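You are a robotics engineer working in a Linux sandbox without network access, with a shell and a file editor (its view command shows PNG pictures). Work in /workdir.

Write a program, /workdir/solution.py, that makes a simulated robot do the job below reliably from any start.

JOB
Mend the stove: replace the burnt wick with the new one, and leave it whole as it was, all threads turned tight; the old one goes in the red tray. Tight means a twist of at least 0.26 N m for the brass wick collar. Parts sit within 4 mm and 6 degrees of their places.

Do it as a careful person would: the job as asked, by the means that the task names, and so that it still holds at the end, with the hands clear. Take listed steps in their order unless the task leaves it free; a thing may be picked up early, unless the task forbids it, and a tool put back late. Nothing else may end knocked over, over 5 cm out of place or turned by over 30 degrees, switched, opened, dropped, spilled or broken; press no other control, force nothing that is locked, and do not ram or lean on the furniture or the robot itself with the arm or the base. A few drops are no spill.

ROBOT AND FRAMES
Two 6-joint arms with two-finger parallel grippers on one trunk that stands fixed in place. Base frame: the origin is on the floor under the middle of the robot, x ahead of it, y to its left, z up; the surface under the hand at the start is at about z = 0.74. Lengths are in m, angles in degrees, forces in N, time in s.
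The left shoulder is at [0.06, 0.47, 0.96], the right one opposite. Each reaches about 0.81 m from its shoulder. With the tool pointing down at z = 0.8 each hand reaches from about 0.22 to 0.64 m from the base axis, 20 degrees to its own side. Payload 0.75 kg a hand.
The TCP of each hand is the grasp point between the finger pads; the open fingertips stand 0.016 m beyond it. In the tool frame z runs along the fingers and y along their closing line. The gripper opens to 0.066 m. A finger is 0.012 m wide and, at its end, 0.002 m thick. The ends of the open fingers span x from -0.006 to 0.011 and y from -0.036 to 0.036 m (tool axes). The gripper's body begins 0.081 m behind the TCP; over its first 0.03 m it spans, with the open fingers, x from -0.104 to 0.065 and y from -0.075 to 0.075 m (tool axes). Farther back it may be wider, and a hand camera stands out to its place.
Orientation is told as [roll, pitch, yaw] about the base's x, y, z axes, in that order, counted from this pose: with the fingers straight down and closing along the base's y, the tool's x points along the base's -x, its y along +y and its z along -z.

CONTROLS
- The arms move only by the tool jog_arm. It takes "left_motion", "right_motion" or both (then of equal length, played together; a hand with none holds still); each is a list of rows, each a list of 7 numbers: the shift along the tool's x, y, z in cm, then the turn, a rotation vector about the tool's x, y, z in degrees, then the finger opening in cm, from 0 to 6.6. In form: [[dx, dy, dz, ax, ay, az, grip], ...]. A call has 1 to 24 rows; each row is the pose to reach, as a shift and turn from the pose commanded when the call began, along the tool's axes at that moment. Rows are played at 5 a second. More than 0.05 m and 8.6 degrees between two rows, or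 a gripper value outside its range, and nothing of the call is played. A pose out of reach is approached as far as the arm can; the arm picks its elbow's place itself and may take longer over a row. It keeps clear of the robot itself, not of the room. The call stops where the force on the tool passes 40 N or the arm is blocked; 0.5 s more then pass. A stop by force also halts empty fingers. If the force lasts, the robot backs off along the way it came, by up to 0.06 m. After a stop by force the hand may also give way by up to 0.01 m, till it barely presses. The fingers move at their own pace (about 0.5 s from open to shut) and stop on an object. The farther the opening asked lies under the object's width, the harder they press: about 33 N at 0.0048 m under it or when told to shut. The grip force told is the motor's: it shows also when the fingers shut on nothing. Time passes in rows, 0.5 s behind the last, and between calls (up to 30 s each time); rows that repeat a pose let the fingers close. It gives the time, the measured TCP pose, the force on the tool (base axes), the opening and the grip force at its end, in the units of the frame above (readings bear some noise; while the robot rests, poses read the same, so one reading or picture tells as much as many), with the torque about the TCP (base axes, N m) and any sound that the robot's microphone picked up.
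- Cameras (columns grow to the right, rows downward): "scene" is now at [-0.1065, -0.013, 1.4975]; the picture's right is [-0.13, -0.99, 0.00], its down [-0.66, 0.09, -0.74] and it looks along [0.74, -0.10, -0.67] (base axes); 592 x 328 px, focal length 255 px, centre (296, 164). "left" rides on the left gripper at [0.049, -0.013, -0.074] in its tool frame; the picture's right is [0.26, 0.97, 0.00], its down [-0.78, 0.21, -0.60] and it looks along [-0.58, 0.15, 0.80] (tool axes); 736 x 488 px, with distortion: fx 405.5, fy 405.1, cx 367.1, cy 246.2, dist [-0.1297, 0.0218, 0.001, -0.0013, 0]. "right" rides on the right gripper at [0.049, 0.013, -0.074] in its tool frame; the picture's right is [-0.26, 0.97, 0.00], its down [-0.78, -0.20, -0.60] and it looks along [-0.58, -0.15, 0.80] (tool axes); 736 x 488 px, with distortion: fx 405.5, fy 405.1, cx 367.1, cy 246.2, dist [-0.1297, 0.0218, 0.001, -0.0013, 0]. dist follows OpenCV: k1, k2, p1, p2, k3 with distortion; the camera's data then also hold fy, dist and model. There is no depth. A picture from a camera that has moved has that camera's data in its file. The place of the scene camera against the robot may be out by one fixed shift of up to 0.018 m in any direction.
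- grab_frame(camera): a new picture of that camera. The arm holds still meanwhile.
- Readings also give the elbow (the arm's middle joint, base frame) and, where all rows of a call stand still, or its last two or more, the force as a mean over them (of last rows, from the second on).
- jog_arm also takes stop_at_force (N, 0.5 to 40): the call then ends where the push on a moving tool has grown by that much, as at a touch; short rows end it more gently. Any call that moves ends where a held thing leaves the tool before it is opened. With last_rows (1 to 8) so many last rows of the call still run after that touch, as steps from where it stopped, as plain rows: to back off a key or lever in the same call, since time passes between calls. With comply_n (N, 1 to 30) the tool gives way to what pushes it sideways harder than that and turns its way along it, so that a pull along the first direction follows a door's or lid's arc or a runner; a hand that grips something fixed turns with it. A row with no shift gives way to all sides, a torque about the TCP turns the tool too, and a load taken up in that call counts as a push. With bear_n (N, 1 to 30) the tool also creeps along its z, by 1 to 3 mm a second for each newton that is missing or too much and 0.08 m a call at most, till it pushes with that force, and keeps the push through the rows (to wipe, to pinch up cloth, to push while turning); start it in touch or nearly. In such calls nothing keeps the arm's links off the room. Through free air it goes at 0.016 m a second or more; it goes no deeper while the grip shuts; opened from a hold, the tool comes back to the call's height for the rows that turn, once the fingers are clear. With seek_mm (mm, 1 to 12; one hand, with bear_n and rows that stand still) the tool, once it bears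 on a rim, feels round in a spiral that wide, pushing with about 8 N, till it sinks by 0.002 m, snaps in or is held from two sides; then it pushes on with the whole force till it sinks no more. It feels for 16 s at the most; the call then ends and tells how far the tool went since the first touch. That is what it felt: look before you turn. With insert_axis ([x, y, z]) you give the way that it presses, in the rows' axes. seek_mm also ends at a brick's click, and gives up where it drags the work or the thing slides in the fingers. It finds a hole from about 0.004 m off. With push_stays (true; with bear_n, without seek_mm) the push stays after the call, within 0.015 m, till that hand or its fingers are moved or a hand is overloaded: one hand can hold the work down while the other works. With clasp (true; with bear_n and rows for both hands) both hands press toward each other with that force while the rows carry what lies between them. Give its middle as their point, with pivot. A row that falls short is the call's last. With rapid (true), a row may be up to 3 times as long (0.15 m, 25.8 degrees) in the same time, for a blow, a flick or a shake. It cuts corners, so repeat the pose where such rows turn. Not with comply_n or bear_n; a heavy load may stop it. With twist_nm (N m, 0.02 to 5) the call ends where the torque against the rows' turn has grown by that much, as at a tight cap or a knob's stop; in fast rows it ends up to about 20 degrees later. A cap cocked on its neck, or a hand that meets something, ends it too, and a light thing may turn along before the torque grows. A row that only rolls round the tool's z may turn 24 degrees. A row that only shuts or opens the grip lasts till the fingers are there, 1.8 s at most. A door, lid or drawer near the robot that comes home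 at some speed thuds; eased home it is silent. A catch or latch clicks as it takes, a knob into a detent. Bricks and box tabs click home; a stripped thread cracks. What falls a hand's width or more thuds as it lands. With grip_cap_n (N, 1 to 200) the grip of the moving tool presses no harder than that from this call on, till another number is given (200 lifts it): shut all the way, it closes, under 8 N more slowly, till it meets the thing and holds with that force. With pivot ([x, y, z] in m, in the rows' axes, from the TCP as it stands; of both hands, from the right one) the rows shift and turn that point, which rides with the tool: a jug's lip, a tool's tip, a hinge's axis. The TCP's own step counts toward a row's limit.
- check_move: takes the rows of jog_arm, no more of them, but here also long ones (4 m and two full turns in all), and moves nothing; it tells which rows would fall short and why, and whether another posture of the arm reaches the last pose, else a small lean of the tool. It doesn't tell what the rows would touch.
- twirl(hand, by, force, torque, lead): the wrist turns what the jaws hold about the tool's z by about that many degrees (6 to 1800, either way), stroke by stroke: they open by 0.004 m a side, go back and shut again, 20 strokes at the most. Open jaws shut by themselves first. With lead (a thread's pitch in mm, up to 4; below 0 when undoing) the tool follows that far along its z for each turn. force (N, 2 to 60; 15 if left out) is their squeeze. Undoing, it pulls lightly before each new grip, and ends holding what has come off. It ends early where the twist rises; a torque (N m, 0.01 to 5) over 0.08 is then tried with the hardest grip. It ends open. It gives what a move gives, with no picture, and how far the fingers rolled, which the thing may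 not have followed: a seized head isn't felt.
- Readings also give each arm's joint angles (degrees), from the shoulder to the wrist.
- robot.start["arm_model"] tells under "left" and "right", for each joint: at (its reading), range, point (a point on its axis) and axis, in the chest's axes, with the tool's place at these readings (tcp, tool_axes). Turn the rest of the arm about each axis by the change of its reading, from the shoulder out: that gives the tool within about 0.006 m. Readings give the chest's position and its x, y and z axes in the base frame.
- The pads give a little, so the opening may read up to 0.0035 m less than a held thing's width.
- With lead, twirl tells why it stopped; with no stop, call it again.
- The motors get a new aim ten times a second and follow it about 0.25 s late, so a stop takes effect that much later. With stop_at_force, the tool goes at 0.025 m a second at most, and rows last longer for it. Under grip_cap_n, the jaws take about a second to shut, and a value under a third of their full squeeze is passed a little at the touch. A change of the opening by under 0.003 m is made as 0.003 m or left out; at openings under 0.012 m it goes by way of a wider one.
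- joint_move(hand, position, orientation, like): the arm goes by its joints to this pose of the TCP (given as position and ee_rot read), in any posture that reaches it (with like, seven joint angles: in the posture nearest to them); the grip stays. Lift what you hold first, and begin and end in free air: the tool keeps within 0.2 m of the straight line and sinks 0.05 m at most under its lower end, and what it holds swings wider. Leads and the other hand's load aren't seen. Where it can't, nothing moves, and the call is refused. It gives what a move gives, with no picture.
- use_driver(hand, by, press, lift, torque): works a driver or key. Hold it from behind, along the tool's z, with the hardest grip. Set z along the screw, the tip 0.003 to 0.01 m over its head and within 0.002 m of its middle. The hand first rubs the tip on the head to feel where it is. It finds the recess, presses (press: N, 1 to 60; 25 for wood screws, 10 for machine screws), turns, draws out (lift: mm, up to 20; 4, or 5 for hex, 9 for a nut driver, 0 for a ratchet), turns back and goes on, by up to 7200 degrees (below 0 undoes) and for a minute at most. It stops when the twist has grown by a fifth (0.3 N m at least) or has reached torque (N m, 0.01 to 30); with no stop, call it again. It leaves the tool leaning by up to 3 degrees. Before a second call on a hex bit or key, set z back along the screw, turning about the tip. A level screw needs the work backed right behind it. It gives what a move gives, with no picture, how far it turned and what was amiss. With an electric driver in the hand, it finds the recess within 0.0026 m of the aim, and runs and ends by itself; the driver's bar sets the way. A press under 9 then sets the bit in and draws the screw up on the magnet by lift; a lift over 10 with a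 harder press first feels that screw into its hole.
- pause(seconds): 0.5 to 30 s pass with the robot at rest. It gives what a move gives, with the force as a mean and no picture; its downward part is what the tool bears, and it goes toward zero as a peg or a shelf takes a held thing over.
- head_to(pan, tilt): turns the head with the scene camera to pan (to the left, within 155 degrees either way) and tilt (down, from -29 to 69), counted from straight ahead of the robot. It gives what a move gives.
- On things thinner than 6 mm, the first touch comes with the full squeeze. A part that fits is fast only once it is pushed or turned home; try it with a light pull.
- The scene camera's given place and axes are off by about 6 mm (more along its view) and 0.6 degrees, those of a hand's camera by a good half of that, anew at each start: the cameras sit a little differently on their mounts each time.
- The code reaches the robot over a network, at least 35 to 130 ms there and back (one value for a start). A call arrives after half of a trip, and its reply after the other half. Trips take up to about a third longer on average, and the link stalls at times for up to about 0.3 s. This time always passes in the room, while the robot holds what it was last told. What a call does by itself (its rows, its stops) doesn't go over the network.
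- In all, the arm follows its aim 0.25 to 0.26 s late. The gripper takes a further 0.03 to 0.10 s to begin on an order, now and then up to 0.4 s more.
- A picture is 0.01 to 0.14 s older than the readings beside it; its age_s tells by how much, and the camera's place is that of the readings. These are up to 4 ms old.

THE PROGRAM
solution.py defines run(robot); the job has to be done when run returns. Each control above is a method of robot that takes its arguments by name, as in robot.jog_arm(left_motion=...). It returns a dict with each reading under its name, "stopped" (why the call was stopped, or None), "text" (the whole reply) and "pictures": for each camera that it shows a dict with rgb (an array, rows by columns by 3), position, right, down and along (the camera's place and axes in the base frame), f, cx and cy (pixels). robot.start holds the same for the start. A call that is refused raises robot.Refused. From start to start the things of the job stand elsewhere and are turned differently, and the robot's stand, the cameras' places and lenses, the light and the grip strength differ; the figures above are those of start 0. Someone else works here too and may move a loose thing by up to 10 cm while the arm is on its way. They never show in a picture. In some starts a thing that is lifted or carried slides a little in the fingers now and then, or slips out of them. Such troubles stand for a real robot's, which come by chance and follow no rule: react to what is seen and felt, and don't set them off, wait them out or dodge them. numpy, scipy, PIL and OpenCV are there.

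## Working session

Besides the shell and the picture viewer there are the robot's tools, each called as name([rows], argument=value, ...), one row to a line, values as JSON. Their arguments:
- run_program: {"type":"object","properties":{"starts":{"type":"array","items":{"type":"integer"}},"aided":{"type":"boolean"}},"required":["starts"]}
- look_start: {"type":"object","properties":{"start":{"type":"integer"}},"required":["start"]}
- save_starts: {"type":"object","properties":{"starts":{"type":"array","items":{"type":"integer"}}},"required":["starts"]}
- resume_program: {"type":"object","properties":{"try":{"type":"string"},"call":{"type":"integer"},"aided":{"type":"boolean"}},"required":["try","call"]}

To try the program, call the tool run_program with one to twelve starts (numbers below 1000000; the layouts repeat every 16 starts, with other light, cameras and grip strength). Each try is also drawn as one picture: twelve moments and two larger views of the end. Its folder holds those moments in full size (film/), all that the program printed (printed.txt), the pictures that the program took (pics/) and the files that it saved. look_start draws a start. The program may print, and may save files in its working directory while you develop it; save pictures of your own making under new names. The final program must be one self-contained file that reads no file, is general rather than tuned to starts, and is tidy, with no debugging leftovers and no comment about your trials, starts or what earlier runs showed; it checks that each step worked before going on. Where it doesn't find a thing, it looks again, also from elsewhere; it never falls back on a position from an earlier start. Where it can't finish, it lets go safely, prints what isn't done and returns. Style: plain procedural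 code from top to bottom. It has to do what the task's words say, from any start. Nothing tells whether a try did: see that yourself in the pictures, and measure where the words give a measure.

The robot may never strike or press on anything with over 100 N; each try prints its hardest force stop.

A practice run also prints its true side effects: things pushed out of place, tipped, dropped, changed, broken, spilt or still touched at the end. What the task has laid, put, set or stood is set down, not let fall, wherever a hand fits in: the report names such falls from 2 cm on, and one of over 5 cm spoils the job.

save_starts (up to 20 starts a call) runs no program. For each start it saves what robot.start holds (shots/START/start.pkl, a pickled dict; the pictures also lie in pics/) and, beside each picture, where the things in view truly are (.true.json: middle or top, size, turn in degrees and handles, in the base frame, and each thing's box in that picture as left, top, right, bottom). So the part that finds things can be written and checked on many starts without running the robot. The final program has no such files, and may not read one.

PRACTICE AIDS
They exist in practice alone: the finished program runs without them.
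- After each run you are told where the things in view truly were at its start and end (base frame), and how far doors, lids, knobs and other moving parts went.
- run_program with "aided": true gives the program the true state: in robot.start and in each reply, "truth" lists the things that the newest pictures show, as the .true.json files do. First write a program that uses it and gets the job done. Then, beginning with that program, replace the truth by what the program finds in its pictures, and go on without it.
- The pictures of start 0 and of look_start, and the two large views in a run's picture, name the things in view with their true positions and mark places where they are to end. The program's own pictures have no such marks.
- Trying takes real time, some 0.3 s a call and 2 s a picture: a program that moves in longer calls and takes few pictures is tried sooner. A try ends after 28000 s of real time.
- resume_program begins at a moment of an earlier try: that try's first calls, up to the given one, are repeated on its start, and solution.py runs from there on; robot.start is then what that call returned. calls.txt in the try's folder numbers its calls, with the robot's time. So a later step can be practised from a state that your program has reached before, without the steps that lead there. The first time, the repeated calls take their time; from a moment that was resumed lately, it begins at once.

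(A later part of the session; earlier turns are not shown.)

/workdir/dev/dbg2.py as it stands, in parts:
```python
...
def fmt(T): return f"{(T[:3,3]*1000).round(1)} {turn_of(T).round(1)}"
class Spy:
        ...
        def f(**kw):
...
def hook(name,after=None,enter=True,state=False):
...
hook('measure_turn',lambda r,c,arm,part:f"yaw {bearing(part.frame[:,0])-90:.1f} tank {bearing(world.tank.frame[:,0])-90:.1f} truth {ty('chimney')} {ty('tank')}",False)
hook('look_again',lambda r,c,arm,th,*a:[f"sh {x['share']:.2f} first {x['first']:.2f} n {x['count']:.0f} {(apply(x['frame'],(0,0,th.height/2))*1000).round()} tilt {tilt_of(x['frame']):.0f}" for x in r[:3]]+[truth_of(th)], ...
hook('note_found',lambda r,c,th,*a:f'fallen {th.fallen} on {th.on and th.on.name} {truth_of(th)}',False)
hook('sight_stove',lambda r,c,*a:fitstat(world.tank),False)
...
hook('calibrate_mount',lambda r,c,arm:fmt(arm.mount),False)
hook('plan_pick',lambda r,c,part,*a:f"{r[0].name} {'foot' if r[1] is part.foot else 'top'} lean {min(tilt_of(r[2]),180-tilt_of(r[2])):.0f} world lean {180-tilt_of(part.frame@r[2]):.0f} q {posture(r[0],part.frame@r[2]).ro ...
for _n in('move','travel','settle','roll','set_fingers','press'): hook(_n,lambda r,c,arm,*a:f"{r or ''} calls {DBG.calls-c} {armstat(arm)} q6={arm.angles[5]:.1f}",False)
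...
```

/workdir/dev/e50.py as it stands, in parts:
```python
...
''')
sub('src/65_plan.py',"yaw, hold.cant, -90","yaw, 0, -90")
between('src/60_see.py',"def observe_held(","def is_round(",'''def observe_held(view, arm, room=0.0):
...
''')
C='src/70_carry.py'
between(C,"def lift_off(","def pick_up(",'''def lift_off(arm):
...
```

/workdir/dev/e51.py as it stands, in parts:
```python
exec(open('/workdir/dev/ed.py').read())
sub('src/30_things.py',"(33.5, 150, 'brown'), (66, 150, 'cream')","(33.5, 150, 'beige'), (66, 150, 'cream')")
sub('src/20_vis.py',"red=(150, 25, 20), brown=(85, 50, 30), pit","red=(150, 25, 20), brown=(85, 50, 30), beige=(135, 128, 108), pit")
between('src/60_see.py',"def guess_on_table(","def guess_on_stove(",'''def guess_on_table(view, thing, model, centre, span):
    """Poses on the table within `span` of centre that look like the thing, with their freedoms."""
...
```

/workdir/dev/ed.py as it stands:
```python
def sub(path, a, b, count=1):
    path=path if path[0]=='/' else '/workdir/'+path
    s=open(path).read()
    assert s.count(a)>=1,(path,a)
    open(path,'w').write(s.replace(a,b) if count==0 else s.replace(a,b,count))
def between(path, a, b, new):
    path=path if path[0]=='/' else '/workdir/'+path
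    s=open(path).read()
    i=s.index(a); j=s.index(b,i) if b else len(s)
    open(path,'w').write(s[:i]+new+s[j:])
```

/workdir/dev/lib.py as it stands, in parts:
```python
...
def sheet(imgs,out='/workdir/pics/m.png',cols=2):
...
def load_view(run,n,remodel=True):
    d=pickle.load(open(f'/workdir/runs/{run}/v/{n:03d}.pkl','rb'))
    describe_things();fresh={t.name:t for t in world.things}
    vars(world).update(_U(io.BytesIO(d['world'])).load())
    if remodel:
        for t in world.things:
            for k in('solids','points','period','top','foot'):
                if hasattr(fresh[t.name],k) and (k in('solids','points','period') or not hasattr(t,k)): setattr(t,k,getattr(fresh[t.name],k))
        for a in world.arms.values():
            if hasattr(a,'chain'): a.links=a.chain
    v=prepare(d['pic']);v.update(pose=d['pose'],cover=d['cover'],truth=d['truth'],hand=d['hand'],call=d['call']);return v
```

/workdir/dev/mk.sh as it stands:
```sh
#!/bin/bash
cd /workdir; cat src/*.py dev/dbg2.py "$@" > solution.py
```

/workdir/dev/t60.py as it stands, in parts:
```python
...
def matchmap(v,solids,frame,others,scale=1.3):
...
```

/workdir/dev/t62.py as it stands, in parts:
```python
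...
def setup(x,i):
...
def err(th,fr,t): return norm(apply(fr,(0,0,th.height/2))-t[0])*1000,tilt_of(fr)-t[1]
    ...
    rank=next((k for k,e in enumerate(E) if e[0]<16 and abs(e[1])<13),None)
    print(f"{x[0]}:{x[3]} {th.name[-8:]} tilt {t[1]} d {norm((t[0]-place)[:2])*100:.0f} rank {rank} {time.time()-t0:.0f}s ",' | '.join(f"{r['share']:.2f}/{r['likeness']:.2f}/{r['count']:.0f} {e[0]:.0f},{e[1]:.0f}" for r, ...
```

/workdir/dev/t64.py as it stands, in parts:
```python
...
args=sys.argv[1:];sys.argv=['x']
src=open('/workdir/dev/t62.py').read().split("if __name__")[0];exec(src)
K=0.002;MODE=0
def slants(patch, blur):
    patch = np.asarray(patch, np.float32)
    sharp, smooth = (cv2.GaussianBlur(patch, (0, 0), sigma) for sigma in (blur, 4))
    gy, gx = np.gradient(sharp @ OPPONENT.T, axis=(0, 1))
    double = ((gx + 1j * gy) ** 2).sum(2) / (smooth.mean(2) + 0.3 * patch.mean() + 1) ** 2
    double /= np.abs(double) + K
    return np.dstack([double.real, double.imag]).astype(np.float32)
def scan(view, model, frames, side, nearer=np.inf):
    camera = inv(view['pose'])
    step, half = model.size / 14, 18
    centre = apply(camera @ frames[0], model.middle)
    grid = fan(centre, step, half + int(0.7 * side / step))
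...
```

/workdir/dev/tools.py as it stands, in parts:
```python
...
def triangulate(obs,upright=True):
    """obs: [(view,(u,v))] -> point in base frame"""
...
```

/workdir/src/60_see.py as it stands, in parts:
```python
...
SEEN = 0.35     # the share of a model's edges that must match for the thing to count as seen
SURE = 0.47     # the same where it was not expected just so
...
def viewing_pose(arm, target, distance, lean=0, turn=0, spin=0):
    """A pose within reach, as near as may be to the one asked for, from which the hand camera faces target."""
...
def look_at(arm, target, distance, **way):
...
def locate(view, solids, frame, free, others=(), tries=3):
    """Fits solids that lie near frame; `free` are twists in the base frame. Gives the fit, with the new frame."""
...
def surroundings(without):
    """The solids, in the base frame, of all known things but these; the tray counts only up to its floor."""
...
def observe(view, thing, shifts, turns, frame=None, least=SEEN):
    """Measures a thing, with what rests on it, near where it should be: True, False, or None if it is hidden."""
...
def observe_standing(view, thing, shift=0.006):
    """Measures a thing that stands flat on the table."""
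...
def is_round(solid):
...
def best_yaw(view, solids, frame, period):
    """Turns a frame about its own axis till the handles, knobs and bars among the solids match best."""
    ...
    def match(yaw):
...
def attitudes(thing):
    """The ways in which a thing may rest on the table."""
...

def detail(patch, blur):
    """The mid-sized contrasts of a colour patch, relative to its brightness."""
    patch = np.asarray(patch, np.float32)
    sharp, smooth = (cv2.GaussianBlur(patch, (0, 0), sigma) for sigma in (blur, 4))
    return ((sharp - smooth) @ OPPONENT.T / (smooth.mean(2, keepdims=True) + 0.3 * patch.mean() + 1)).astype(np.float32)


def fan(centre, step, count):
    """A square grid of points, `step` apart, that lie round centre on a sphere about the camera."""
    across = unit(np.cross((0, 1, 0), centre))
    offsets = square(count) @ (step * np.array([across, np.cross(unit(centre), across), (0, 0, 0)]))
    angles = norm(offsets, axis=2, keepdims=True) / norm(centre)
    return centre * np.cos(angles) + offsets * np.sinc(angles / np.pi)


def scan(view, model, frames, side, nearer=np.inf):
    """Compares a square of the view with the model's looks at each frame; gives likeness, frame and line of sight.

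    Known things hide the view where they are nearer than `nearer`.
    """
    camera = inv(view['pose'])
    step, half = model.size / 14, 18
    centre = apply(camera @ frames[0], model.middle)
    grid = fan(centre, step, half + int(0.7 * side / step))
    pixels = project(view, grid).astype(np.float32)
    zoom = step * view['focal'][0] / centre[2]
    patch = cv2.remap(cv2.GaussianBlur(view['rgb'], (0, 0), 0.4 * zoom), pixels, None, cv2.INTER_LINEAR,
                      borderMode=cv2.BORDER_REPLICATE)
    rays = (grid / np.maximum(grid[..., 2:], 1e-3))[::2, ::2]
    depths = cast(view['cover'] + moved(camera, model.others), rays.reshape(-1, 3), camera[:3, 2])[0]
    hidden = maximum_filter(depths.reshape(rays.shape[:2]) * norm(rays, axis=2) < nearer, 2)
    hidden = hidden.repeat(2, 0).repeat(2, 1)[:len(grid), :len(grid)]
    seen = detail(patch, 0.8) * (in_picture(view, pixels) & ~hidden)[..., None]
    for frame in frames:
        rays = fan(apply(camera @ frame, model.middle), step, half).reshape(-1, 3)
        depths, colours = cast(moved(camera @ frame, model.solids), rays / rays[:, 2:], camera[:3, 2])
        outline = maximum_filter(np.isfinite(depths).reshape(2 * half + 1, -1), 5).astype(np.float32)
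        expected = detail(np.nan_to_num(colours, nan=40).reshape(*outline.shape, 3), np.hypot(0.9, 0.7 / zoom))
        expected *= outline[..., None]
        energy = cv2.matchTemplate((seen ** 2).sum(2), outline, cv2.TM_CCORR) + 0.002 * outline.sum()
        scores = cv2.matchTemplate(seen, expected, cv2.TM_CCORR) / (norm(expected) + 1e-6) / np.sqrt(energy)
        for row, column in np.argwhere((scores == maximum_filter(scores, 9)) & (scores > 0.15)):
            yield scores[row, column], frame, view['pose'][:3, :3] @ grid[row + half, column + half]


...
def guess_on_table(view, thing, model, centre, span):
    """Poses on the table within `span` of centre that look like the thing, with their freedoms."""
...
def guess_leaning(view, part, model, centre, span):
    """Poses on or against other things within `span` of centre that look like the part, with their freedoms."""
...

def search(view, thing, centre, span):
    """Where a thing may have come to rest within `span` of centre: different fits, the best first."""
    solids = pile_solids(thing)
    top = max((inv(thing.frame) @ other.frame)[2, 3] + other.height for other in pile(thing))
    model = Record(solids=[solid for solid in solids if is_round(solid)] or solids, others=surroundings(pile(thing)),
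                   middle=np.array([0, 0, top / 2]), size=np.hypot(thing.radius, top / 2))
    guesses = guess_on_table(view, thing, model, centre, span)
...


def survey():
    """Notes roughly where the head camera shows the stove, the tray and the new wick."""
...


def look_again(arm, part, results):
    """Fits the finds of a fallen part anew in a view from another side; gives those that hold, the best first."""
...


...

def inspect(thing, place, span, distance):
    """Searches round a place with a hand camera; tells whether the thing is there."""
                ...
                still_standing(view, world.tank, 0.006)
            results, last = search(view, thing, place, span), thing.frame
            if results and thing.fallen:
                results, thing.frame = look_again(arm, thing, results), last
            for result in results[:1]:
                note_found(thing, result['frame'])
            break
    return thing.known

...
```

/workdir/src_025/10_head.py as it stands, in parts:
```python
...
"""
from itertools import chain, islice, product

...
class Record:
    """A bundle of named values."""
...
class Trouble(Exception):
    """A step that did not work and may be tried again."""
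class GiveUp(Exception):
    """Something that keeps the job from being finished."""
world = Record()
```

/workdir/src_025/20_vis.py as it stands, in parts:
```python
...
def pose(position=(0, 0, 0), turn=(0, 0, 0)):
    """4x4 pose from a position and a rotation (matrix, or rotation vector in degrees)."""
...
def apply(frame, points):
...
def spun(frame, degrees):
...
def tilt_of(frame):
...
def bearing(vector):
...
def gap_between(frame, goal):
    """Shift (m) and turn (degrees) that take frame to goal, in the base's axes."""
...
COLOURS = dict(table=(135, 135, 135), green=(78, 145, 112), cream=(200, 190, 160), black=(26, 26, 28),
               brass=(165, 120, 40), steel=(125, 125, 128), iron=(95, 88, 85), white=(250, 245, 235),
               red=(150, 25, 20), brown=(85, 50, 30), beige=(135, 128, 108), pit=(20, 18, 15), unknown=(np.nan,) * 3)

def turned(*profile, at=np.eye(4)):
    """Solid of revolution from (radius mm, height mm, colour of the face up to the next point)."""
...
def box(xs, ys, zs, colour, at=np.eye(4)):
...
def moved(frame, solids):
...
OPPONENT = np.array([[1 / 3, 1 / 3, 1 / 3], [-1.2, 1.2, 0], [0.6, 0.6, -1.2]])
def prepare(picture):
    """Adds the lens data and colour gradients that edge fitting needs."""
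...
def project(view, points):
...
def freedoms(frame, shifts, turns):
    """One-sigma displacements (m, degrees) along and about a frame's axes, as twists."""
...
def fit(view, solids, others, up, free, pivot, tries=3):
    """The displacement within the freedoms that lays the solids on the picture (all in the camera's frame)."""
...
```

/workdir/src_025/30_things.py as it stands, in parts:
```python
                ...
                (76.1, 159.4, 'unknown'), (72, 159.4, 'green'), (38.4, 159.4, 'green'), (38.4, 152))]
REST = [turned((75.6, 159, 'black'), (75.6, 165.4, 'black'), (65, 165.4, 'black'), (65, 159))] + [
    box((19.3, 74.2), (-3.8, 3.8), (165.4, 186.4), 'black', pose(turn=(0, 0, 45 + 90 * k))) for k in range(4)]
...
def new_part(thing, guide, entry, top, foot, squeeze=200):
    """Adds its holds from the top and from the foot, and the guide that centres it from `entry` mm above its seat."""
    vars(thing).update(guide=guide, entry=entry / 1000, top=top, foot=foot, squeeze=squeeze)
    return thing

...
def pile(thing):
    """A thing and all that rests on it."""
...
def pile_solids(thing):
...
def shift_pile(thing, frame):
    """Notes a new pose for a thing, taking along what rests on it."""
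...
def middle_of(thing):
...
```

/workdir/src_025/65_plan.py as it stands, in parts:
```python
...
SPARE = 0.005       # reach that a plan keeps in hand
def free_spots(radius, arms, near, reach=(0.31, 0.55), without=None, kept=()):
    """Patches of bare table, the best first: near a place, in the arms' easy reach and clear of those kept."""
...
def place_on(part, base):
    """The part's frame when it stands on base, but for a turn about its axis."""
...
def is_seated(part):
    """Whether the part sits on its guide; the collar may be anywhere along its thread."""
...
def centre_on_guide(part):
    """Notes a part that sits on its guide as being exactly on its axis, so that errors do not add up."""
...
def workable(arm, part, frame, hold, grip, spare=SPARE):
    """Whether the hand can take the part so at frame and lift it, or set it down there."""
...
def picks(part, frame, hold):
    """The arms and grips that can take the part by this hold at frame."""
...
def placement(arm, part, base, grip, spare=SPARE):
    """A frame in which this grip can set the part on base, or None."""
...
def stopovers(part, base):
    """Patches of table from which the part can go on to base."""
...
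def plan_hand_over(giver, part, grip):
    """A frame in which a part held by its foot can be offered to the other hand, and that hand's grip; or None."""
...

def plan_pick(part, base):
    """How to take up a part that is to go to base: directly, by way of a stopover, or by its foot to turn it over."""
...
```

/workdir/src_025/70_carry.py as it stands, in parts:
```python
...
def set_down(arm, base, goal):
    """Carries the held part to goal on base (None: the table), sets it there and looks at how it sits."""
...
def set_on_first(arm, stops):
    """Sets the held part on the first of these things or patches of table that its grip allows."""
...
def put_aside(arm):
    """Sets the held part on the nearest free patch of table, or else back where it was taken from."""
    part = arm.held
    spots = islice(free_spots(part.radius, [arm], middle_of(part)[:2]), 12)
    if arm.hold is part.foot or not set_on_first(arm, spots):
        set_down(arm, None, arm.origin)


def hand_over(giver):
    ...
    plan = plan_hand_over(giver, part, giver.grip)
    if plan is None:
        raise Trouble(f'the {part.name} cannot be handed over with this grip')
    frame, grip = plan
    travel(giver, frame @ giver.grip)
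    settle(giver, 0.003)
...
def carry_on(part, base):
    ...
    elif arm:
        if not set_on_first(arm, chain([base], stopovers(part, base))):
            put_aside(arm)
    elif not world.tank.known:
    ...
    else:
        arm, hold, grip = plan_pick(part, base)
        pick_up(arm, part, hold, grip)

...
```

```bash
cd /workdir; export OMP_NUM_THREADS=1 OPENBLAS_NUM_THREADS=1; cat > /tmp/e1.py <<'E'
exec(open('/workdir/dev/ed.py').read())
p='src/60_see.py'
between(p,'def detail(','def fan(','''def slants(patch, blur):
    """How clearly, and in which direction, each pixel of a patch lies on an edge, whatever its colours."""
    patch = np.asarray(patch, np.float32)
    sharp, smooth = (cv2.GaussianBlur(patch, (0, 0), sigma) for sigma in (blur, 4))
    down, right = np.gradient(sharp @ OPPONENT.T, axis=(0, 1))
    doubled = ((right + 1j * down) ** 2).sum(2) / (smooth.mean(2) + 0.3 * patch.mean() + 1) ** 2
    doubled /= np.abs(doubled) + 0.002
    return np.dstack([doubled.real, doubled.imag]).astype(np.float32)


''')
sub(p,'seen = detail(patch','seen = slants(patch')
sub(p,'expected = detail(np','expected = slants(np')
sub(p,'+ 0.002 * outline.sum()','+ 0.1 * outline.sum()')
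between(p,'def search(','def survey(','''def ranked(fits):
    return sorted(fits, key=lambda result: -result['share'] - result['likeness'])


def search(view, thing, centre, span):
    """Where a thing may have come to rest within `span` of centre: different fits, the best first."""
    solids = pile_solids(thing)
    top = max((inv(thing.frame) @ other.frame)[2, 3] + other.height for other in pile(thing))
    model = Record(solids=[solid for solid in solids if is_round(solid)] or solids, others=surroundings(pile(thing)),
                   middle=np.array([0, 0, top / 2]), size=np.hypot(thing.radius, top / 2))
    guesses = guess_on_table(view, thing, model, centre, span)
    if thing.fallen and view['cover']:
        seat = place_on(thing, thing.guide)
        guesses += guess_leaning(view, thing, model, centre, span) + [(0.65, seat, freedoms(seat, 0.004, 4))]
    results = []
    for result in ranked(dict(locate(view, model.solids, frame, free, model.others, 1), likeness=likeness, free=free)
                         for likeness, frame, free in guesses):
        ends = [apply(other['frame'], [(0, 0, 0), (0, 0, 0.05)]) for other in [result] + results]
        new = all(norm(other - ends[0], axis=1).max() > 0.01 for other in ends[1:])
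        if new and result['count'] > 4 and len(results) < 10:
            results.append(result)
    for result in results:
        if thing.period and thing is not world.tray:
            result['frame'] = best_yaw(view, solids, result['frame'], thing.period)
        result.update(locate(view, solids, result['frame'], result['free'], model.others))
    return ranked(result for result in results if result['share'] > SEEN and result['count'] > 6)


''')
between(p,'def look_again(','def inspect(','''def triangulate(part, frame, first, second):
    """Fits a part in two views by turns, free to slide along the other's line of sight; gives frame and shares."""
    shares = []
    for view, other, scale in ((second, first, 3), (first, second, 1.5), (second, first, 1)):
        about = pose(apply(frame, (0, 0, part.height / 2)), other['pose'][:3, :3])
        free = freedoms(about, (0.003, 0.003, 0.004 * scale), 2 * scale)
        result = locate(view, part.solids, frame, free, surroundings([part]))
        frame = result['frame']
        shares.append(result['share'] * (result['count'] > 6))
    return frame, shares[1:]


def look_again(arm, part, first, frames):
    """Tries the likely frames of a fallen part, place by place, in a view from another side; gives one or None."""
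    middle, last = (0, 0, part.height / 2), part.frame
    for _ in range(3):
        if not frames:
            break
        part.frame, place = frames[0], apply(frames[0], middle)
        turn = next((turn for turn in (-50, 50, -25, 25) if viewing_pose(arm, place, 0.26, turn=turn) is not None), 0)
        second = look_at(arm, place, 0.26, turn=turn) if viewing_pose(arm, place, 0.26, turn=turn) is not None else None
        part.frame = last
        fits = [triangulate(part, frame, first, second) for frame in frames
                if second and norm(apply(frame, middle) - place) < 0.07]
        frame, shares = max(fits, key=lambda fit: sum(fit[1]), default=(None, [0]))
        if min(shares) > SEEN and sum(shares) > 2 * SURE:
            return frame
        frames = [frame for frame in frames if norm(apply(frame, middle) - place) >= 0.07]
    return None


def note_found(thing, frame):
    """Takes a thing's pose; a part that has landed on its seat or on its foot no longer counts as fallen."""
    alike = [spun(frame, yaw) for yaw in range(0, 360, thing.period or 10)]
    shift_pile(thing, min(alike, key=lambda other: norm(gap_between(thing.frame, other)[1])))
    thing.known = True
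    if thing.fallen and is_seated(thing):
        thing.on, thing.fallen = thing.guide, False
        centre_on_guide(thing)
    elif tilt_of(frame) < 4 and abs(frame[2, 3] - world.table) < 0.004:
        thing.fallen = False


''')
sub(p,'''            results, last = search(view, thing, place, span), thing.frame
            if results and thing.fallen:
                results, thing.frame = look_again(arm, thing, results), last
            for result in results[:1]:
                note_found(thing, result['frame'])
''','''            frames = [result['frame'] for result in search(view, thing, place, span)]
            frame = look_again(arm, thing, view, frames) if thing.fallen else next(iter(frames), None)
            if frame is not None:
                note_found(thing, frame)
''')
sub('dev/t62.py',"""for r,e in list(zip(R,E))[:max(2,(rank or 0)+1)]),flush=True)""","""for r,e in list(zip(R,E))[:max(2,(rank or 0)+1)]),flush=True)
    if x[4]:
        d=pickle.load(open(f'/workdir/runs/{x[0]}/v/{x[4]:03d}.pkl','rb'));v2=prepare(d['pic']);v2.update(pose=d['pose'],cover=d['cover'])
        F=[triangulate(th,r['frame'],v,v2) for r in R]
        F.sort(key=lambda f:-sum(f[1]))
        print(f"{x[0]}:{x[3]}   TRI",' | '.join('%.2f %.2f e %.0f,%.0f'%(*f[1],*err(th,f[0],t)) for f in F[:4]),flush=True)""")
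E
python /tmp/e1.py; (timeout 575 python dev/t62.py 0 > /tmp/a0.txt 2>&1 & timeout 575 python dev/t62.py 1 > /tmp/a1.txt 2>&1; wait); sort /tmp/a0.txt /tmp/a1.txt > dev/search_new.txt; grep -v "rank 0" dev/search_new.txt | sed 's/_start/_/'; grep -c "rank 0" dev/search_new.txt; tail -n1 /tmp/a0.txt /tmp/a1.txt
```

```text
021_0:16   TRI 0.86 0.88 e 4,0 | 0.26 0.37 e 193,48 | 0.36 0.00 e 241,56
021_0:23   TRI 0.81 0.83 e 7,-0
021_2:24   TRI 0.65 0.61 e 1,0
021_8:17   TRI 0.86 0.84 e 2,-1 | 0.46 0.38 e 2,-179
022_2:29 chimney tilt 180 d 0 rank 1 16s  0.43/0.65/19 390,-179 | 0.60/0.43/213 3,-1
022_2:32 chimney tilt 180 d 5 rank 1 16s  0.48/0.65/20 390,-179 | 0.64/0.47/210 3,-1
022_3:30   TRI 0.67 0.61 e 8,-1 | 0.25 0.13 e 55,-73
023_12:32   TRI 0.94 0.87 e 4,0 | 0.94 0.88 e 4,0 | 0.93 0.87 e 4,0 | 0.44 0.39 e 7,147
023_15:15   TRI 0.91 0.79 e 1,-0 | 0.91 0.79 e 1,-0 | 0.89 0.78 e 1,-0 | 0.81 0.74 e 1,-0
023_5:54   TRI 0.68 0.79 e 4,2 | 0.41 0.24 e 37,55 | 0.27 0.21 e 24,28
023_9:9   TRI 0.74 0.88 e 17,2
024_19:69   TRI 0.89 0.85 e 8,0
024_23:67   TRI 0.84 0.81 e 3,0
025_28:15   TRI 0.79 0.79 e 3,0 | 0.78 0.78 e 3,0 | 0.78 0.78 e 3,0 | 0.78 0.78 e 3,0
025_28:64   TRI 0.88 0.80 e 3,2
025_28:80   TRI 0.77 0.73 e 3,-0 | 0.77 0.73 e 3,-0 | 0.76 0.73 e 3,-0 | 0.58 0.54 e 3,166
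025_29:13   TRI 0.68 0.87 e 15,1 | 0.00 0.64 e 112,7
025_29:18   TRI 0.60 0.69 e 11,14 | 0.61 0.56 e 6,1 | 0.37 0.24 e 18,122 | 0.32 0.19 e 27,54
025_29:22   TRI 0.63 0.75 e 3,0 | 0.43 0.00 e 101,3 | 0.39 0.00 e 111,164
025_29:85   TRI 0.88 0.88 e 4,0
025_29:9   TRI 0.63 0.60 e 9,3 | 0.59 0.61 e 6,0 | 0.34 0.51 e 9,13 | 0.38 0.17 e 26,119
025_30:12   TRI 0.64 0.77 e 4,0 | 0.63 0.76 e 4,0 | 0.41 0.55 e 4,180
025_30:15   TRI 0.90 0.82 e 2,-0 | 0.90 0.82 e 2,-0 | 0.89 0.79 e 2,-0 | 0.52 0.42 e 8,7
025_30:36   TRI 0.76 0.81 e 3,1 | 0.76 0.78 e 4,1 | 0.75 0.76 e 3,1 | 0.71 0.74 e 4,0
025_30:71   TRI 0.65 0.77 e 4,0 | 0.42 0.54 e 4,180
025_31:36   TRI 0.78 0.72 e 4,1 | 0.55 0.43 e 129,79 | 0.56 0.30 e 159,-86 | 0.43 0.32 e 8,-3
025_31:70   TRI 0.76 0.70 e 3,1 | 0.76 0.69 e 3,1 | 0.74 0.69 e 3,1 | 0.74 0.70 e 3,1
025_31:79   TRI 0.82 0.84 e 2,0 | 0.82 0.83 e 2,0 | 0.83 0.82 e 2,0 | 0.57 0.55 e 2,180
025_31:9   TRI 0.89 0.88 e 5,0
025_32:12   TRI 0.70 0.58 e 2,0 | 0.69 0.58 e 2,0 | 0.58 0.50 e 2,-160 | 0.56 0.49 e 2,-160
025_32:15 op plate tilt 170 d 2 rank 1 5s  0.76/0.65/8 256,-170 | 0.64/0.60/127 1,-0
025_32:18 op plate tilt 170 d 2 rank 1 5s  0.75/0.65/8 256,-170 | 0.65/0.60/130 2,-0
025_33:30   TRI 0.84 0.90 e 2,0 | 0.84 0.90 e 2,0 | 0.81 0.90 e 2,0 | 0.82 0.89 e 2,0
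025_33:40   TRI 0.53 0.67 e 2,0 | 0.52 0.56 e 13,-3 | 0.49 0.38 e 3,-13 | 0.45 0.39 e 7,-5
025_33:40 new wick tilt 95 d 7 rank 1 7s  0.59/0.54/23 43,-2 | 0.54/0.56/19 2,1
025_33:43   TRI 0.56 0.61 e 1,0 | 0.55 0.60 e 3,1 | 0.45 0.52 e 7,-5 | 0.35 0.34 e 4,-1
025_33:45   TRI 0.58 0.69 e 9,-5 | 0.49 0.72 e 5,1 | 0.45 0.43 e 7,6 | 0.37 0.25 e 17,-12
025_34:13   TRI 0.65 0.66 e 3,0
025_34:19   TRI 0.86 0.84 e 1,0 | 0.85 0.86 e 1,0 | 0.85 0.85 e 1,0 | 0.86 0.84 e 1,0
025_34:72 chimney tilt 170 d 18 rank None 17s  
025_34:78   TRI 
025_34:78 chimney tilt 170 d 18 rank None 16s  
025_34:9   TRI 0.69 0.63 e 6,7 | 0.63 0.65 e 5,2 | 0.46 0.17 e 32,121 | 0.31 0.21 e 28,56
025_35:12   TRI 0.83 0.83 e 2,0 | 0.81 0.84 e 1,0 | 0.81 0.83 e 1,0 | 0.60 0.58 e 1,180
025_35:36   TRI 0.54 0.59 e 3,2 | 0.46 0.40 e 7,-22 | 0.46 0.29 e 3,-73 | 0.34 0.37 e 15,5
025_36:100   TRI 0.59 0.65 e 5,0
025_36:15   TRI 0.76 0.79 e 3,0 | 0.76 0.79 e 3,0 | 0.76 0.76 e 3,0 | 0.71 0.72 e 3,0
025_36:25   TRI 0.65 0.00 e 3,-2 | 0.48 0.00 e 8,0 | 0.43 0.00 e 109,22 | 0.42 0.00 e 5,1
025_36:28   TRI 0.62 0.66 e 4,-2 | 0.87 0.00 e 105,-5 | 0.70 0.00 e 104,2 | 0.40 0.21 e 14,2
025_36:28 spreader tilt 63 d 3 rank 2 5s  0.86/0.38/11 108,-5 | 0.73/0.39/17 108,2 | 0.62/0.47/39 2,-2
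025_36:32 spreader tilt 63 d 3 rank 2 5s  0.77/0.41/19 97,-11 | 0.75/0.42/12 101,-12 | 0.63/0.51/39 2,-2
025_36:34   TRI 0.55 0.70 e 19,1 | 0.40 0.00 e 12,116 | 0.37 0.00 e 98,67 | 0.36 0.00 e 96,63
025_36:34 spreader tilt 63 d 14 rank None 8s  0.55/0.32/8 16,1 | 0.44/0.30/13 99,61
025_36:36   TRI 0.64 0.65 e 3,-1 | 0.42 0.22 e 9,1 | 0.36 0.24 e 11,2 | 0.27 0.17 e 11,2
025_36:47   TRI 0.83 0.84 e 4,0 | 0.37 0.27 e 16,127
025_36:91   TRI 0.49 0.76 e 7,3 | 0.38 0.14 e 9,30 | 0.38 0.00 e 26,57 | 0.33 0.00 e 23,129
025_36:96   TRI 0.60 0.57 e 6,2
025_37:12   TRI 0.70 0.84 e 5,0 | 0.70 0.84 e 5,0 | 0.46 0.57 e 5,180 | 0.46 0.57 e 5,180
025_37:52   TRI 0.78 0.64 e 5,-1 | 0.47 0.24 e 137,-41 | 0.61 0.00 e 136,-23 | 0.53 0.00 e 25,3
025_37:69   TRI 0.63 0.75 e 5,-1 | 0.53 0.61 e 4,-180
025_37:9   TRI 0.78 0.86 e 6,0
025_38:15   TRI 0.84 0.83 e 4,0 | 0.84 0.83 e 4,0 | 0.83 0.82 e 4,0 | 0.75 0.79 e 4,0
025_38:22   TRI 0.81 0.80 e 5,2 | 0.39 0.00 e 173,78 | 0.38 0.00 e 112,143
025_38:33   TRI 0.85 0.85 e 4,1 | 0.58 0.50 e 4,7 | 0.39 0.27 e 5,20 | 0.33 0.32 e 15,146
025_38:75   TRI 0.77 0.71 e 5,0 | 0.55 0.53 e 5,180
025_39:33   TRI 0.80 0.79 e 3,1 | 0.78 0.80 e 3,1 | 0.75 0.79 e 2,1 | 0.74 0.78 e 2,1
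025_39:40   TRI 0.82 0.82 e 1,1 | 0.56 0.65 e 144,1 | 0.54 0.56 e 147,178 | 0.50 0.48 e 1,179
60
==> /tmp/a0.txt <==
025_start39:40   TRI 0.82 0.82 e 1,1 | 0.56 0.65 e 144,1 | 0.54 0.56 e 147,178 | 0.50 0.48 e 1,179

==> /tmp/a1.txt <==
025_start39:33   TRI 0.80 0.79 e 3,1 | 0.78 0.80 e 3,1 | 0.75 0.79 e 2,1 | 0.74 0.78 e 2,1
```

```bash
cd /workdir; export OMP_NUM_THREADS=1 OPENBLAS_NUM_THREADS=1; cat > dev/t66.py <<'E'
import sys
args=sys.argv[1:];sys.argv=['x']
src=open('/workdir/dev/t62.py').read().split("if __name__")[0];exec(src)
exec(open('/workdir/dev/t60.py').read().split("if __name__")[0].split('\n',1)[1])
ims=[]
for a in args:
    a,k=a.split('#')
    x,i=next((x,i) for x,i in cases if f'{x[0]}:{x[3]}'==a)
    v,th,place,span,t=setup(x,i)
    R=search(v,th,place,span)
    d=pickle.load(open(f'/workdir/runs/{x[0]}/v/{x[4]:03d}.pkl','rb'));v2=prepare(d['pic']);v2.update(pose=d['pose'],cover=d['cover'])
    F=sorted([triangulate(th,r['frame'],v,v2) for r in R],key=lambda f:-sum(f[1]))
    for k in k.split(','):
      fr=F[int(k)][0];print(a,k,F[int(k)][1],fmt(fr))
      for w in (v,v2):
        im=matchmap(w,th.solids,fr,surroundings([th]),1.5);u=(project(w,apply(inv(w['pose']),apply(fr,(0,0,th.height/2))))*1.5).astype(int).clip(200,(904,532))
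        ims.append(im[u[1]-200:u[1]+200,u[0]-200:u[0]+200])
sheet(ims,cols=4)
E
python dev/t66.py 025_start31:36#1 025_start39:40#1 025_start29:18#0,1
```

```text
025_start31:36 1 [np.float64(0.5535153342083227), np.float64(0.4334698004285326)] [611.3  61.6 788.3] [-168.8   53.     8.4]
025_start39:40 1 [np.float64(0.5586474266634893), np.float64(0.6473384081075768)] [575.5  -4.7 749.4] [ -0.4  -1.4 -57.7]
025_start29:18 0 [np.float64(0.5966029083562585), np.float64(0.6917411892747961)] [546.2 248.4 889.2] [  18.1    9.5 -170.6]
025_start29:18 1 [np.float64(0.6136264782436253), np.float64(0.5572789465737831)] [547.9 245.3 895.1] [-1.  -0.3  2.6]
```

View /workdir/pics/m.png

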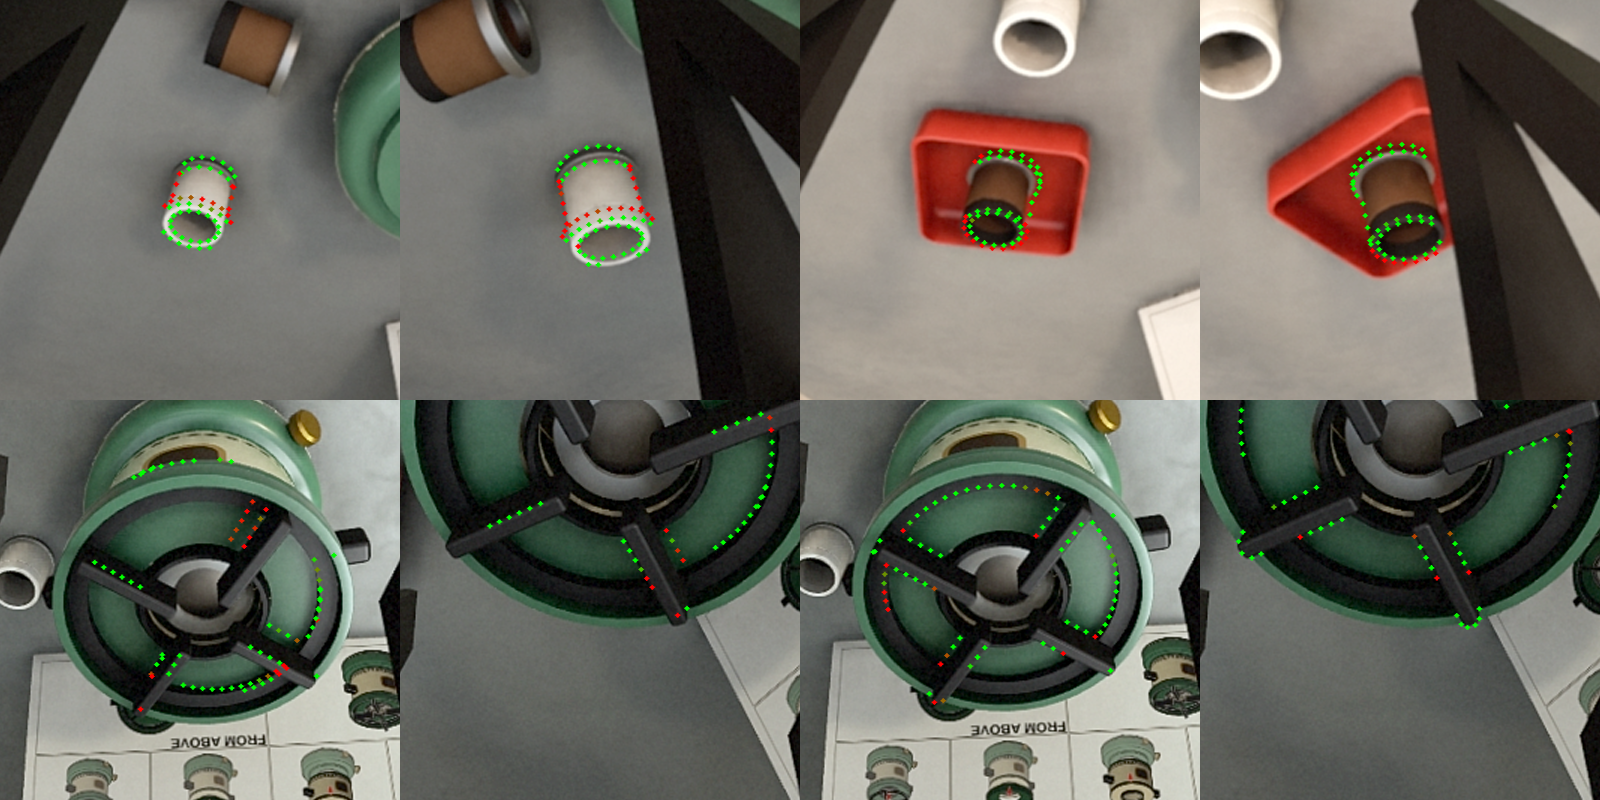

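```bash
cd /workdir; export OMP_NUM_THREADS=1 OPENBLAS_NUM_THREADS=1; cat > dev/t67.py <<'E'
exec(open('/workdir/dev/lib.py').read())
import re
views=[]
for f in sorted(glob.glob('/workdir/runs/02[45]_*/dbg.txt')):
    run=f.split('/')[-2];n=None
    for l in open(f):
        m=re.match(r'\s*look (\d+) (\w+)',l)
        if m: n=int(m.group(1))
        if 'observe(.,pan rest' in l: views.append((run,n))
views=views[int(sys.argv[1])::2]
def variants():
    yield 'old',REST
    for name,c,bar in (('ring',(60,58,64),'black'),('both',(60,58,64),'slate')):
        COLOURS['slate']=c
        yield name,[turned((75.6, 159, 'black'), (75.6, 165.4, 'slate'), (65, 165.4, 'black'), (65, 159))] + [box((19.3, 74.2), (-3.8, 3.8), (165.4, 186.4), bar, pose(turn=(0, 0, 45 + 90 * k))) for k in range(4)]
V={k:moved(pose((0,0,-0.159)),s) for k,s in variants()}
out={}
rng=np.random.default_rng(0)
for run,n in views:
    v=load_view(run,n);th=world.rest
    if not th.known or th.fallen: continue
    kind='seat' if th.on else 'table'
    if th.on:
        observe_standing(v,world.tank);th.on=None
        observe(v,world.plate,0.002,(1,1,0))
    base=place_on(th,world.plate) if kind=='seat' else pose((*th.frame[:2,3],world.table))
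    fr=spun(base,bearing((inv(base)@th.frame)[:,0]))
    for k,s in V.items():
        f=fr
        for _ in range(2): r=locate(v,s,f,freedoms(f,0.004,4),surroundings([th]));f=r['frame']
        off=inv(fr)@f
        out.setdefault((kind,k),[]).append((r['share'],r['count'],norm(off[:2,3])*1000,off[2,3]*1000,tilt_of(off)))
pickle.dump(out,open(f'/tmp/o{sys.argv[1]}.pkl','wb'))
E
(python dev/t67.py 0 & python dev/t67.py 1; wait); python - <<'E'
import pickle,numpy as np
np.set_printoptions(precision=2,suppress=True,linewidth=170)
a,b=(pickle.load(open(f'/tmp/o{i}.pkl','rb')) for i in (0,1))
for k in a:
    x=np.array(a[k]+b.get(k,[]));print(k,len(x),'med',np.median(x,0),'min',x.min(0),'max',x.max(0))
E
```

```text
('seat', 'old') 46 med [ 0.53 48.09  2.94 -3.09  1.47] min [ 0.36 34.56  0.33 -5.19  0.32] max [ 0.7  76.8   4.62 -0.22  3.79]
('seat', 'ring') 46 med [ 0.56 92.42  1.33 -0.97  0.25] min [ 0.43 79.32  0.32 -1.39  0.05] max [  0.7  124.73   3.43  -0.47   1.5 ]
('seat', 'both') 46 med [  0.53 108.39   1.33  -1.08   0.63] min [ 0.39 87.75  0.19 -2.14  0.05] max [  0.61 130.68   3.04  -0.54   1.38]
('table', 'old') 46 med [  0.83 234.9    1.15  -0.99   0.27] min [ 0.22 59.05  0.07 -3.53  0.06] max [  0.91 251.35  14.65   7.44   0.44]
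('table', 'ring') 46 med [  0.81 280.15   1.16  -0.99   0.26] min [ 0.06 19.21  0.07 -3.49  0.05] max [  0.88 302.95   6.48   0.27   1.6 ]
('table', 'both') 46 med [  0.74 287.33   1.16  -0.97   0.24] min [ 0.05 21.53  0.07 -3.44  0.07] max [  0.81 304.44   5.18   0.29   2.  ]
```

```bash
cd /workdir; export OMP_NUM_THREADS=1 OPENBLAS_NUM_THREADS=1; cat > /tmp/e1.py <<'E'
exec(open('/workdir/dev/ed.py').read())
sub('src/20_vis.py',"""               red=(150, 25, 20), brown=(85, 50, 30), beige=(135, 128, 108), pit=(20, 18, 15), unknown=(np.nan,) * 3)""",
"""               red=(150, 25, 20), brown=(85, 50, 30), beige=(135, 128, 108), slate=(60, 58, 64), pit=(20, 18, 15),
               unknown=(np.nan,) * 3)""")
sub('src/30_things.py',"(75.6, 165.4, 'black')","(75.6, 165.4, 'slate')")
sub('src/30_things.py','''    """Adds its holds from the top and from the foot, and the guide that centres it from `entry` mm above its seat."""
    vars(thing).update(guide=guide, entry=entry / 1000, top=top, foot=foot, squeeze=squeeze)
''','''    """Adds its holds from the top, foot and side, and the guide that centres it from `entry` mm above its seat."""
    side = Record(**dict(vars(top), leans=(90, 70, 110)))
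    vars(thing).update(guide=guide, entry=entry / 1000, top=top, foot=foot, side=side, squeeze=squeeze)
''')
p='src/60_see.py'
sub(p,'''def ranked(fits):''','''def is_other_wick(thing, frame):
    """Whether a find of one wick is only the other one."""
    other = {world.old_wick: world.new_wick, world.new_wick: world.old_wick}.get(thing)
    return bool(other) and norm(apply(frame, (0, 0, thing.height / 2)) - middle_of(other)) < 0.03


def ranked(fits):''')
sub(p,"if new and result['count'] > 4 and len(results) < 10:","if new and result['count'] > 4 and len(results) < 10 and not is_other_wick(thing, result['frame']):")
between(p,'def look_again(','def note_found(','''def look_again(arm, part, first, frames):
    """Tries the likely frames of a fallen part, place by place, in a view from another side; gives one or None."""
    middle, last = (0, 0, part.height / 2), part.frame
    for _ in range(3):
        if not frames:
            break
        part.frame, place = frames[0], apply(frames[0], middle)
        turns = (turn for turn in (-50, 50, -25, 25, 0) if viewing_pose(arm, place, 0.26, turn=turn) is not None)
        views = [look_at(arm, place, 0.26, turn=turn) for turn in islice(turns, 1)]
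        part.frame = last
        near = [norm(apply(frame, middle) - place) < 0.07 for frame in frames]
        fits = [triangulate(part, frame, first, second) for frame in compress(frames, near) for second in views]
        for frame, shares in sorted(fits, key=lambda fit: -sum(fit[1])):
            if min(shares) > SEEN and sum(shares) > 1 and not is_other_wick(part, frame):
                return frame
        frames = list(compress(frames, np.logical_not(near)))
    return None


''')
sub('src/10_head.py','import chain, islice','import chain, compress, islice')
p='src/65_plan.py'
between(p,'def plan_pick(',None,'''def plan_pick(part, frame, base):
    """How to take a part from frame to base: directly, by way of a stopover, or by its foot to turn it; or None."""
    options = list(picks(part, frame, part.top))
    stops = chain([(base, 0.03)] * (base is world.tray), [(base, SPARE)],
                  ((spot, 2 * SPARE) for spot in (stopovers(part, base) if options else [])))
    for stop, spare in stops:
        for arm, hold, grip in options:
            if placement(arm, part, stop, grip, spare) is not None:
                return arm, hold, grip
    return next((pick for pick in picks(part, frame, part.foot) if plan_hand_over(pick[0], part, pick[2])), None)


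def plan_shift(part, options):
    """For a round part that lies awkwardly: one of these picks and a handier frame to lay it in, or two Nones."""
    spots = free_spots(part.radius + 0.03, [world.worker], middle_of(part)[:2], without=part)
    for spot, way in product(islice(spots, 4), [] if part.period else attitudes(part)[2:]):
        frames = [spun(spot.frame @ way, spin) for spin in range(0, 360, 10)]
        for arm, hold, grip in options if options and plan_pick(part, frames[0], spot) else []:
            frame = min(frames, key=lambda frame: (frame @ grip)[2, 2])
            if workable(arm, part, frame, hold, grip):
                return (arm, hold, grip), frame
    return None, None


def choose_pick(part, base):
    """The arm, hold and grip with which to take up a part that is to go to base."""
    any_way = (pick for hold in (part.side, part.top, part.foot) for pick in picks(part, part.frame, hold))
    pick = plan_pick(part, part.frame, base) or plan_shift(part, list(any_way))[0]
    if pick is None:
        raise GiveUp(f'the {part.name} cannot be brought to its place from where it is')
    return pick

''')
p='src/70_carry.py'
sub(p,'''    """Sets the held part on the nearest free patch of table, or else back where it was taken from."""
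    part = arm.held
    spots = islice(free_spots(part.radius, [arm], middle_of(part)[:2]), 12)
    if arm.hold is part.foot or not set_on_first(arm, spots):
        set_down(arm, None, arm.origin)
''','''    """Stands or lays the held part on the nearest free patch of table, or else puts it back where it was."""
    part = arm.held
    spots = islice(free_spots(part.radius, [arm], middle_of(part)[:2]), 12)
    if arm.hold is not part.top or not set_on_first(arm, spots):
        lying = plan_shift(part, [(arm, arm.hold, arm.grip)])[1]
        set_down(arm, None, arm.origin if lying is None else lying)
''')
sub(p,'''    if plan is None:
        raise Trouble(f'the {part.name} cannot be handed over with this grip')
    frame, grip = plan
''','''    if plan is None:
        return put_aside(giver)
    frame, grip = plan
''')
sub(p,'''        if not set_on_first(arm, chain([base], stopovers(part, base))):
''','''        if arm.hold is part.side or not set_on_first(arm, chain([base], stopovers(part, base))):
''')
sub(p,'''        arm, hold, grip = plan_pick(part, base)
''','''        arm, hold, grip = choose_pick(part, base)
''')
sub('dev/dbg2.py',"hook('plan_pick',","hook('choose_pick',")
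sub('dev/dbg2.py',"'foot' if r[1] is part.foot else 'top'","'foot' if r[1] is part.foot else 'top' if r[1] is part.top else 'side'")
between('dev/dbg2.py',"hook('look_again'","hook('note_found'","""hook('triangulate',lambda r,c,th,*a:f"sh {r[1][0]:.2f} {r[1][1]:.2f} {(apply(r[0],(0,0,th.height/2))*1000).round()} tilt {tilt_of(r[0]):.0f}",False)
""")
sub('dev/lib.py',"'top','foot'):","'top','foot','side'):")
E
python /tmp/e1.py; cat dev/t40.py; cat dev/sim.py | head -70
```

```text
"""planning coverage for fallen parts"""
exec(open('/workdir/dev/lib.py').read())
rng=np.random.default_rng(int(sys.argv[1]))
for trial in range(int(sys.argv[2])):
    s=rng.integers(16)
    st=pickle.load(open(f'/workdir/shots/{s}/start.pkl','rb'))
    T={x['name']:x for x in json.load(open(glob.glob(f'/workdir/shots/{s}/**/*scene*.true.json',recursive=True)[0]))['things']}
    vars(world).update(table=0.74,near_edge=0.22,far_edge=0.76,parks={})
    world.arms={h:new_arm(st,h) for h in('left','right')};world.worker=world.arms['left'];describe_things();w=world
    for th,n in((w.tank,'stove chimney'),(w.tray,'stove scrap'),(w.new_wick,'new wick')):
        shift_pile(th,pose([*T[n].get('centre',T[n].get('top'))[:2],0.74]));th.known=True
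    for p in [w.spreader,w.collar]+w.covers[1:]: choose_park(p)
    order=w.covers[::-1]+[w.collar,w.old_wick]
    k=rng.integers(7);part=order[k]
    for p in order[:k]: p.on=None;p.frame=w.parks.pop(p).frame
    dest=w.parks[part].frame[:3,3] if part in w.parks else w.tray.frame[:3,3]
    part.on=None;part.fallen=True;ways=attitudes(part)
    way=ways[1] if len(ways)==2 or rng.random()<0.3 else ways[rng.integers(2,len(ways))]
    for _ in range(1000):
        pl=w.tank.frame[:3,3]+rng.random()*(dest-w.tank.frame[:3,3])+np.r_[rng.normal(0,0.05,2),0]
        f=pose(pl)@way
        if norm((pl-w.tank.frame[:3,3])[:2])>0.1 and overlap(part,f,obstacles(part),0)<0.003+0.02*(part is w.cone or part is w.spreader): break
    part.frame=f;base=part.guide if rng.random()<0.5 and part is not w.old_wick else (w.tray if part is w.old_wick else choose_park(part))
    t=time.time();o=f'{s} {part.name:14} at {(middle_of(part)[:2]*1000).round()} tilt {tilt_of(f):.0f} to {bearing(f[:,2])-heading_to(w.worker,pl):.0f} base {base.name}: '
    try:
        arm,hold,grip=plan_pick(part,base)
        o+=f"{arm.name} {'foot' if hold is part.foot else 'top'} lean {min(tilt_of(grip),180-tilt_of(grip)):.0f} wl {180-tilt_of(f@grip):.0f} q {posture(arm,f@grip)[3:].round()}"
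        if hold is part.foot:
            fr,g2=plan_hand_over(arm,part,grip);tk=other_arm(arm)
            o+=f" HO {apply(fr,(0,0,part.height/2)).round(2)} qg {posture(arm,fr@grip).round()} qt {posture(tk,fr@g2).round()}"
            arm,grip=tk,g2;part.frame=fr
        arm.held=part
        for stop in chain([base],stopovers(part,base)):
            goal=placement(arm,part,stop,grip,0.002 if stop.solids else SPARE)
            if goal is not None: o+=f" -> {stop.name} {'' if stop is base else 'via'} {goal[:2,3].round(2)} wl {180-tilt_of(goal@grip):.0f}";break
        else: o+=' NO STOP'
    except GiveUp as e: o+='GIVEUP'
    print(o,f'{time.time()-t:.0f}s',flush=True)
"""Kinematic dry run: perfect arm, perception stubbed with the true places."""
import sys,pickle,os,glob,json,numpy as np
from scipy.spatial.transform import Rotation
s=int(sys.argv[1]);os.makedirs(f'/tmp/mock/{s}',exist_ok=True);os.chdir(f'/tmp/mock/{s}');os.system('rm -rf *.txt s v')
exec(compile(open('/workdir/solution.py').read(),'solution.py','exec'))
start=pickle.load(open(f'/workdir/shots/{s}/start.pkl','rb'))
T={x['name']:x for x in json.load(open(glob.glob(f'/workdir/shots/{s}/**/*scene*.true.json',recursive=True)[0]))['things']}
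class Robot:
    class Refused(Exception): pass
    def __init__(s): s.start=start;s.t=0;s.gap={'left':0.066,'right':0.066};s.rows=0
    def __getattr__(s,k):
        def f(**kw):
            r=dict(stopped=None,text='',pictures=start['pictures'])
            for h,a in world.arms.items():
                rows=kw.get(h+'_motion');ang=a.aim.copy()
                if rows:
                    s.t+=0.65+0.2*len(rows);R=np.array([[0]*7]+rows)
                    assert len(rows)<=24
                    for x,y in zip(R,R[1:]):
                        d=(Rotation.from_rotvec(x[3:6],degrees=True).inv()*Rotation.from_rotvec(y[3:6],degrees=True)).magnitude()*57.3
                        assert norm(x[:3]-y[:3])<5 and d<(24 if not y[:5].any() else 8.6),(x,y)
                    if not R[:,:5].any() and R[:,5].any(): ang[5]-=a.side*R[-1,5]
                    s.gap[h]=a.opening/100 if a.opening else DBG.width
                    if a.held and DBG.floor is not None and tool_at(a,ang)[2,3]<DBG.floor: ang=angles_for(a,raised(tool_at(a,ang),DBG.floor-tool_at(a,ang)[2,3]),ang)
                F=forward(a.links,ang)[0];q=np.zeros(7);q[a.links['real']]=ang
                r.update({h+'_position':F[:3,3],h+'_ee_rot':Rotation.from_matrix(F[:3,:3]@DOWN).as_euler('xyz',degrees=True),h+'_joint angles':q,h+'_finger_gap':s.gap[h],h+'_force':[0,0,0],h+'_ft_torque':[0,0,0.5*(a.push>11)]})
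            r['time_s']=s.t
            if 'twist_nm' in kw and (kw['twist_nm']>0.2 or DBG.strokes>7): r['stopped']='twist'
            return r
        return f
DBG.floor=None;DBG.strokes=0
def survey():
    for a in world.arms.values(): go_to_rest(a)
    for th,n in((world.tank,'stove chimney'),(world.tray,'stove scrap'),(world.new_wick,'new wick')):
        shift_pile(th,pose([*T[n].get('centre',T[n].get('top'))[:2],0.74]));th.known=True
def look(arm): DBG.n+=1;return dict(pose=tool(arm)@arm.mount)
def calibrate_mount(arm): look_at(arm,next(free_spots(0.1,[arm],(0.45,arm.side*0.3))).frame[:3,3],0.22)
def measure_turn(arm,part): look_at(arm,middle_of(part),0.27,lean=15)
def sight_stove(view,first): return world.tank.frame
def observe(*a,**k): return True
def is_missing(*a): return False
def observe_held(*a): return True
_take=take
def take(arm,part,hold):
    DBG.width=hold.width;_take(arm,part,hold)
_gc=grip_collar
def grip_collar(arm,w):
    _gc(arm,w);DBG.strokes+=1;h=np.clip(collar_height()-np.sign(w)*0.0018,0,0.006)-collar_height();arm.grip=raised(arm.grip,-h)
_lower=lower
def lower(arm,goal,entry):
    DBG.floor=(goal@arm.grip)[2,3];r=_lower(arm,goal,entry);DBG.floor=None;return r
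run(Robot());print(s,'t',round(DBG.t),'calls',DBG.calls,'looks',DBG.n,'cpu',round(time.process_time()),' '.join(l.split('(')[1].split(',')[0].split()[-1][:4]+':'+l.split('->')[1].split()[0][0]+l.split('->')[1].split()[3] for l in open('dbg.txt') if 'plan_pick' in l and '->' in l))
```

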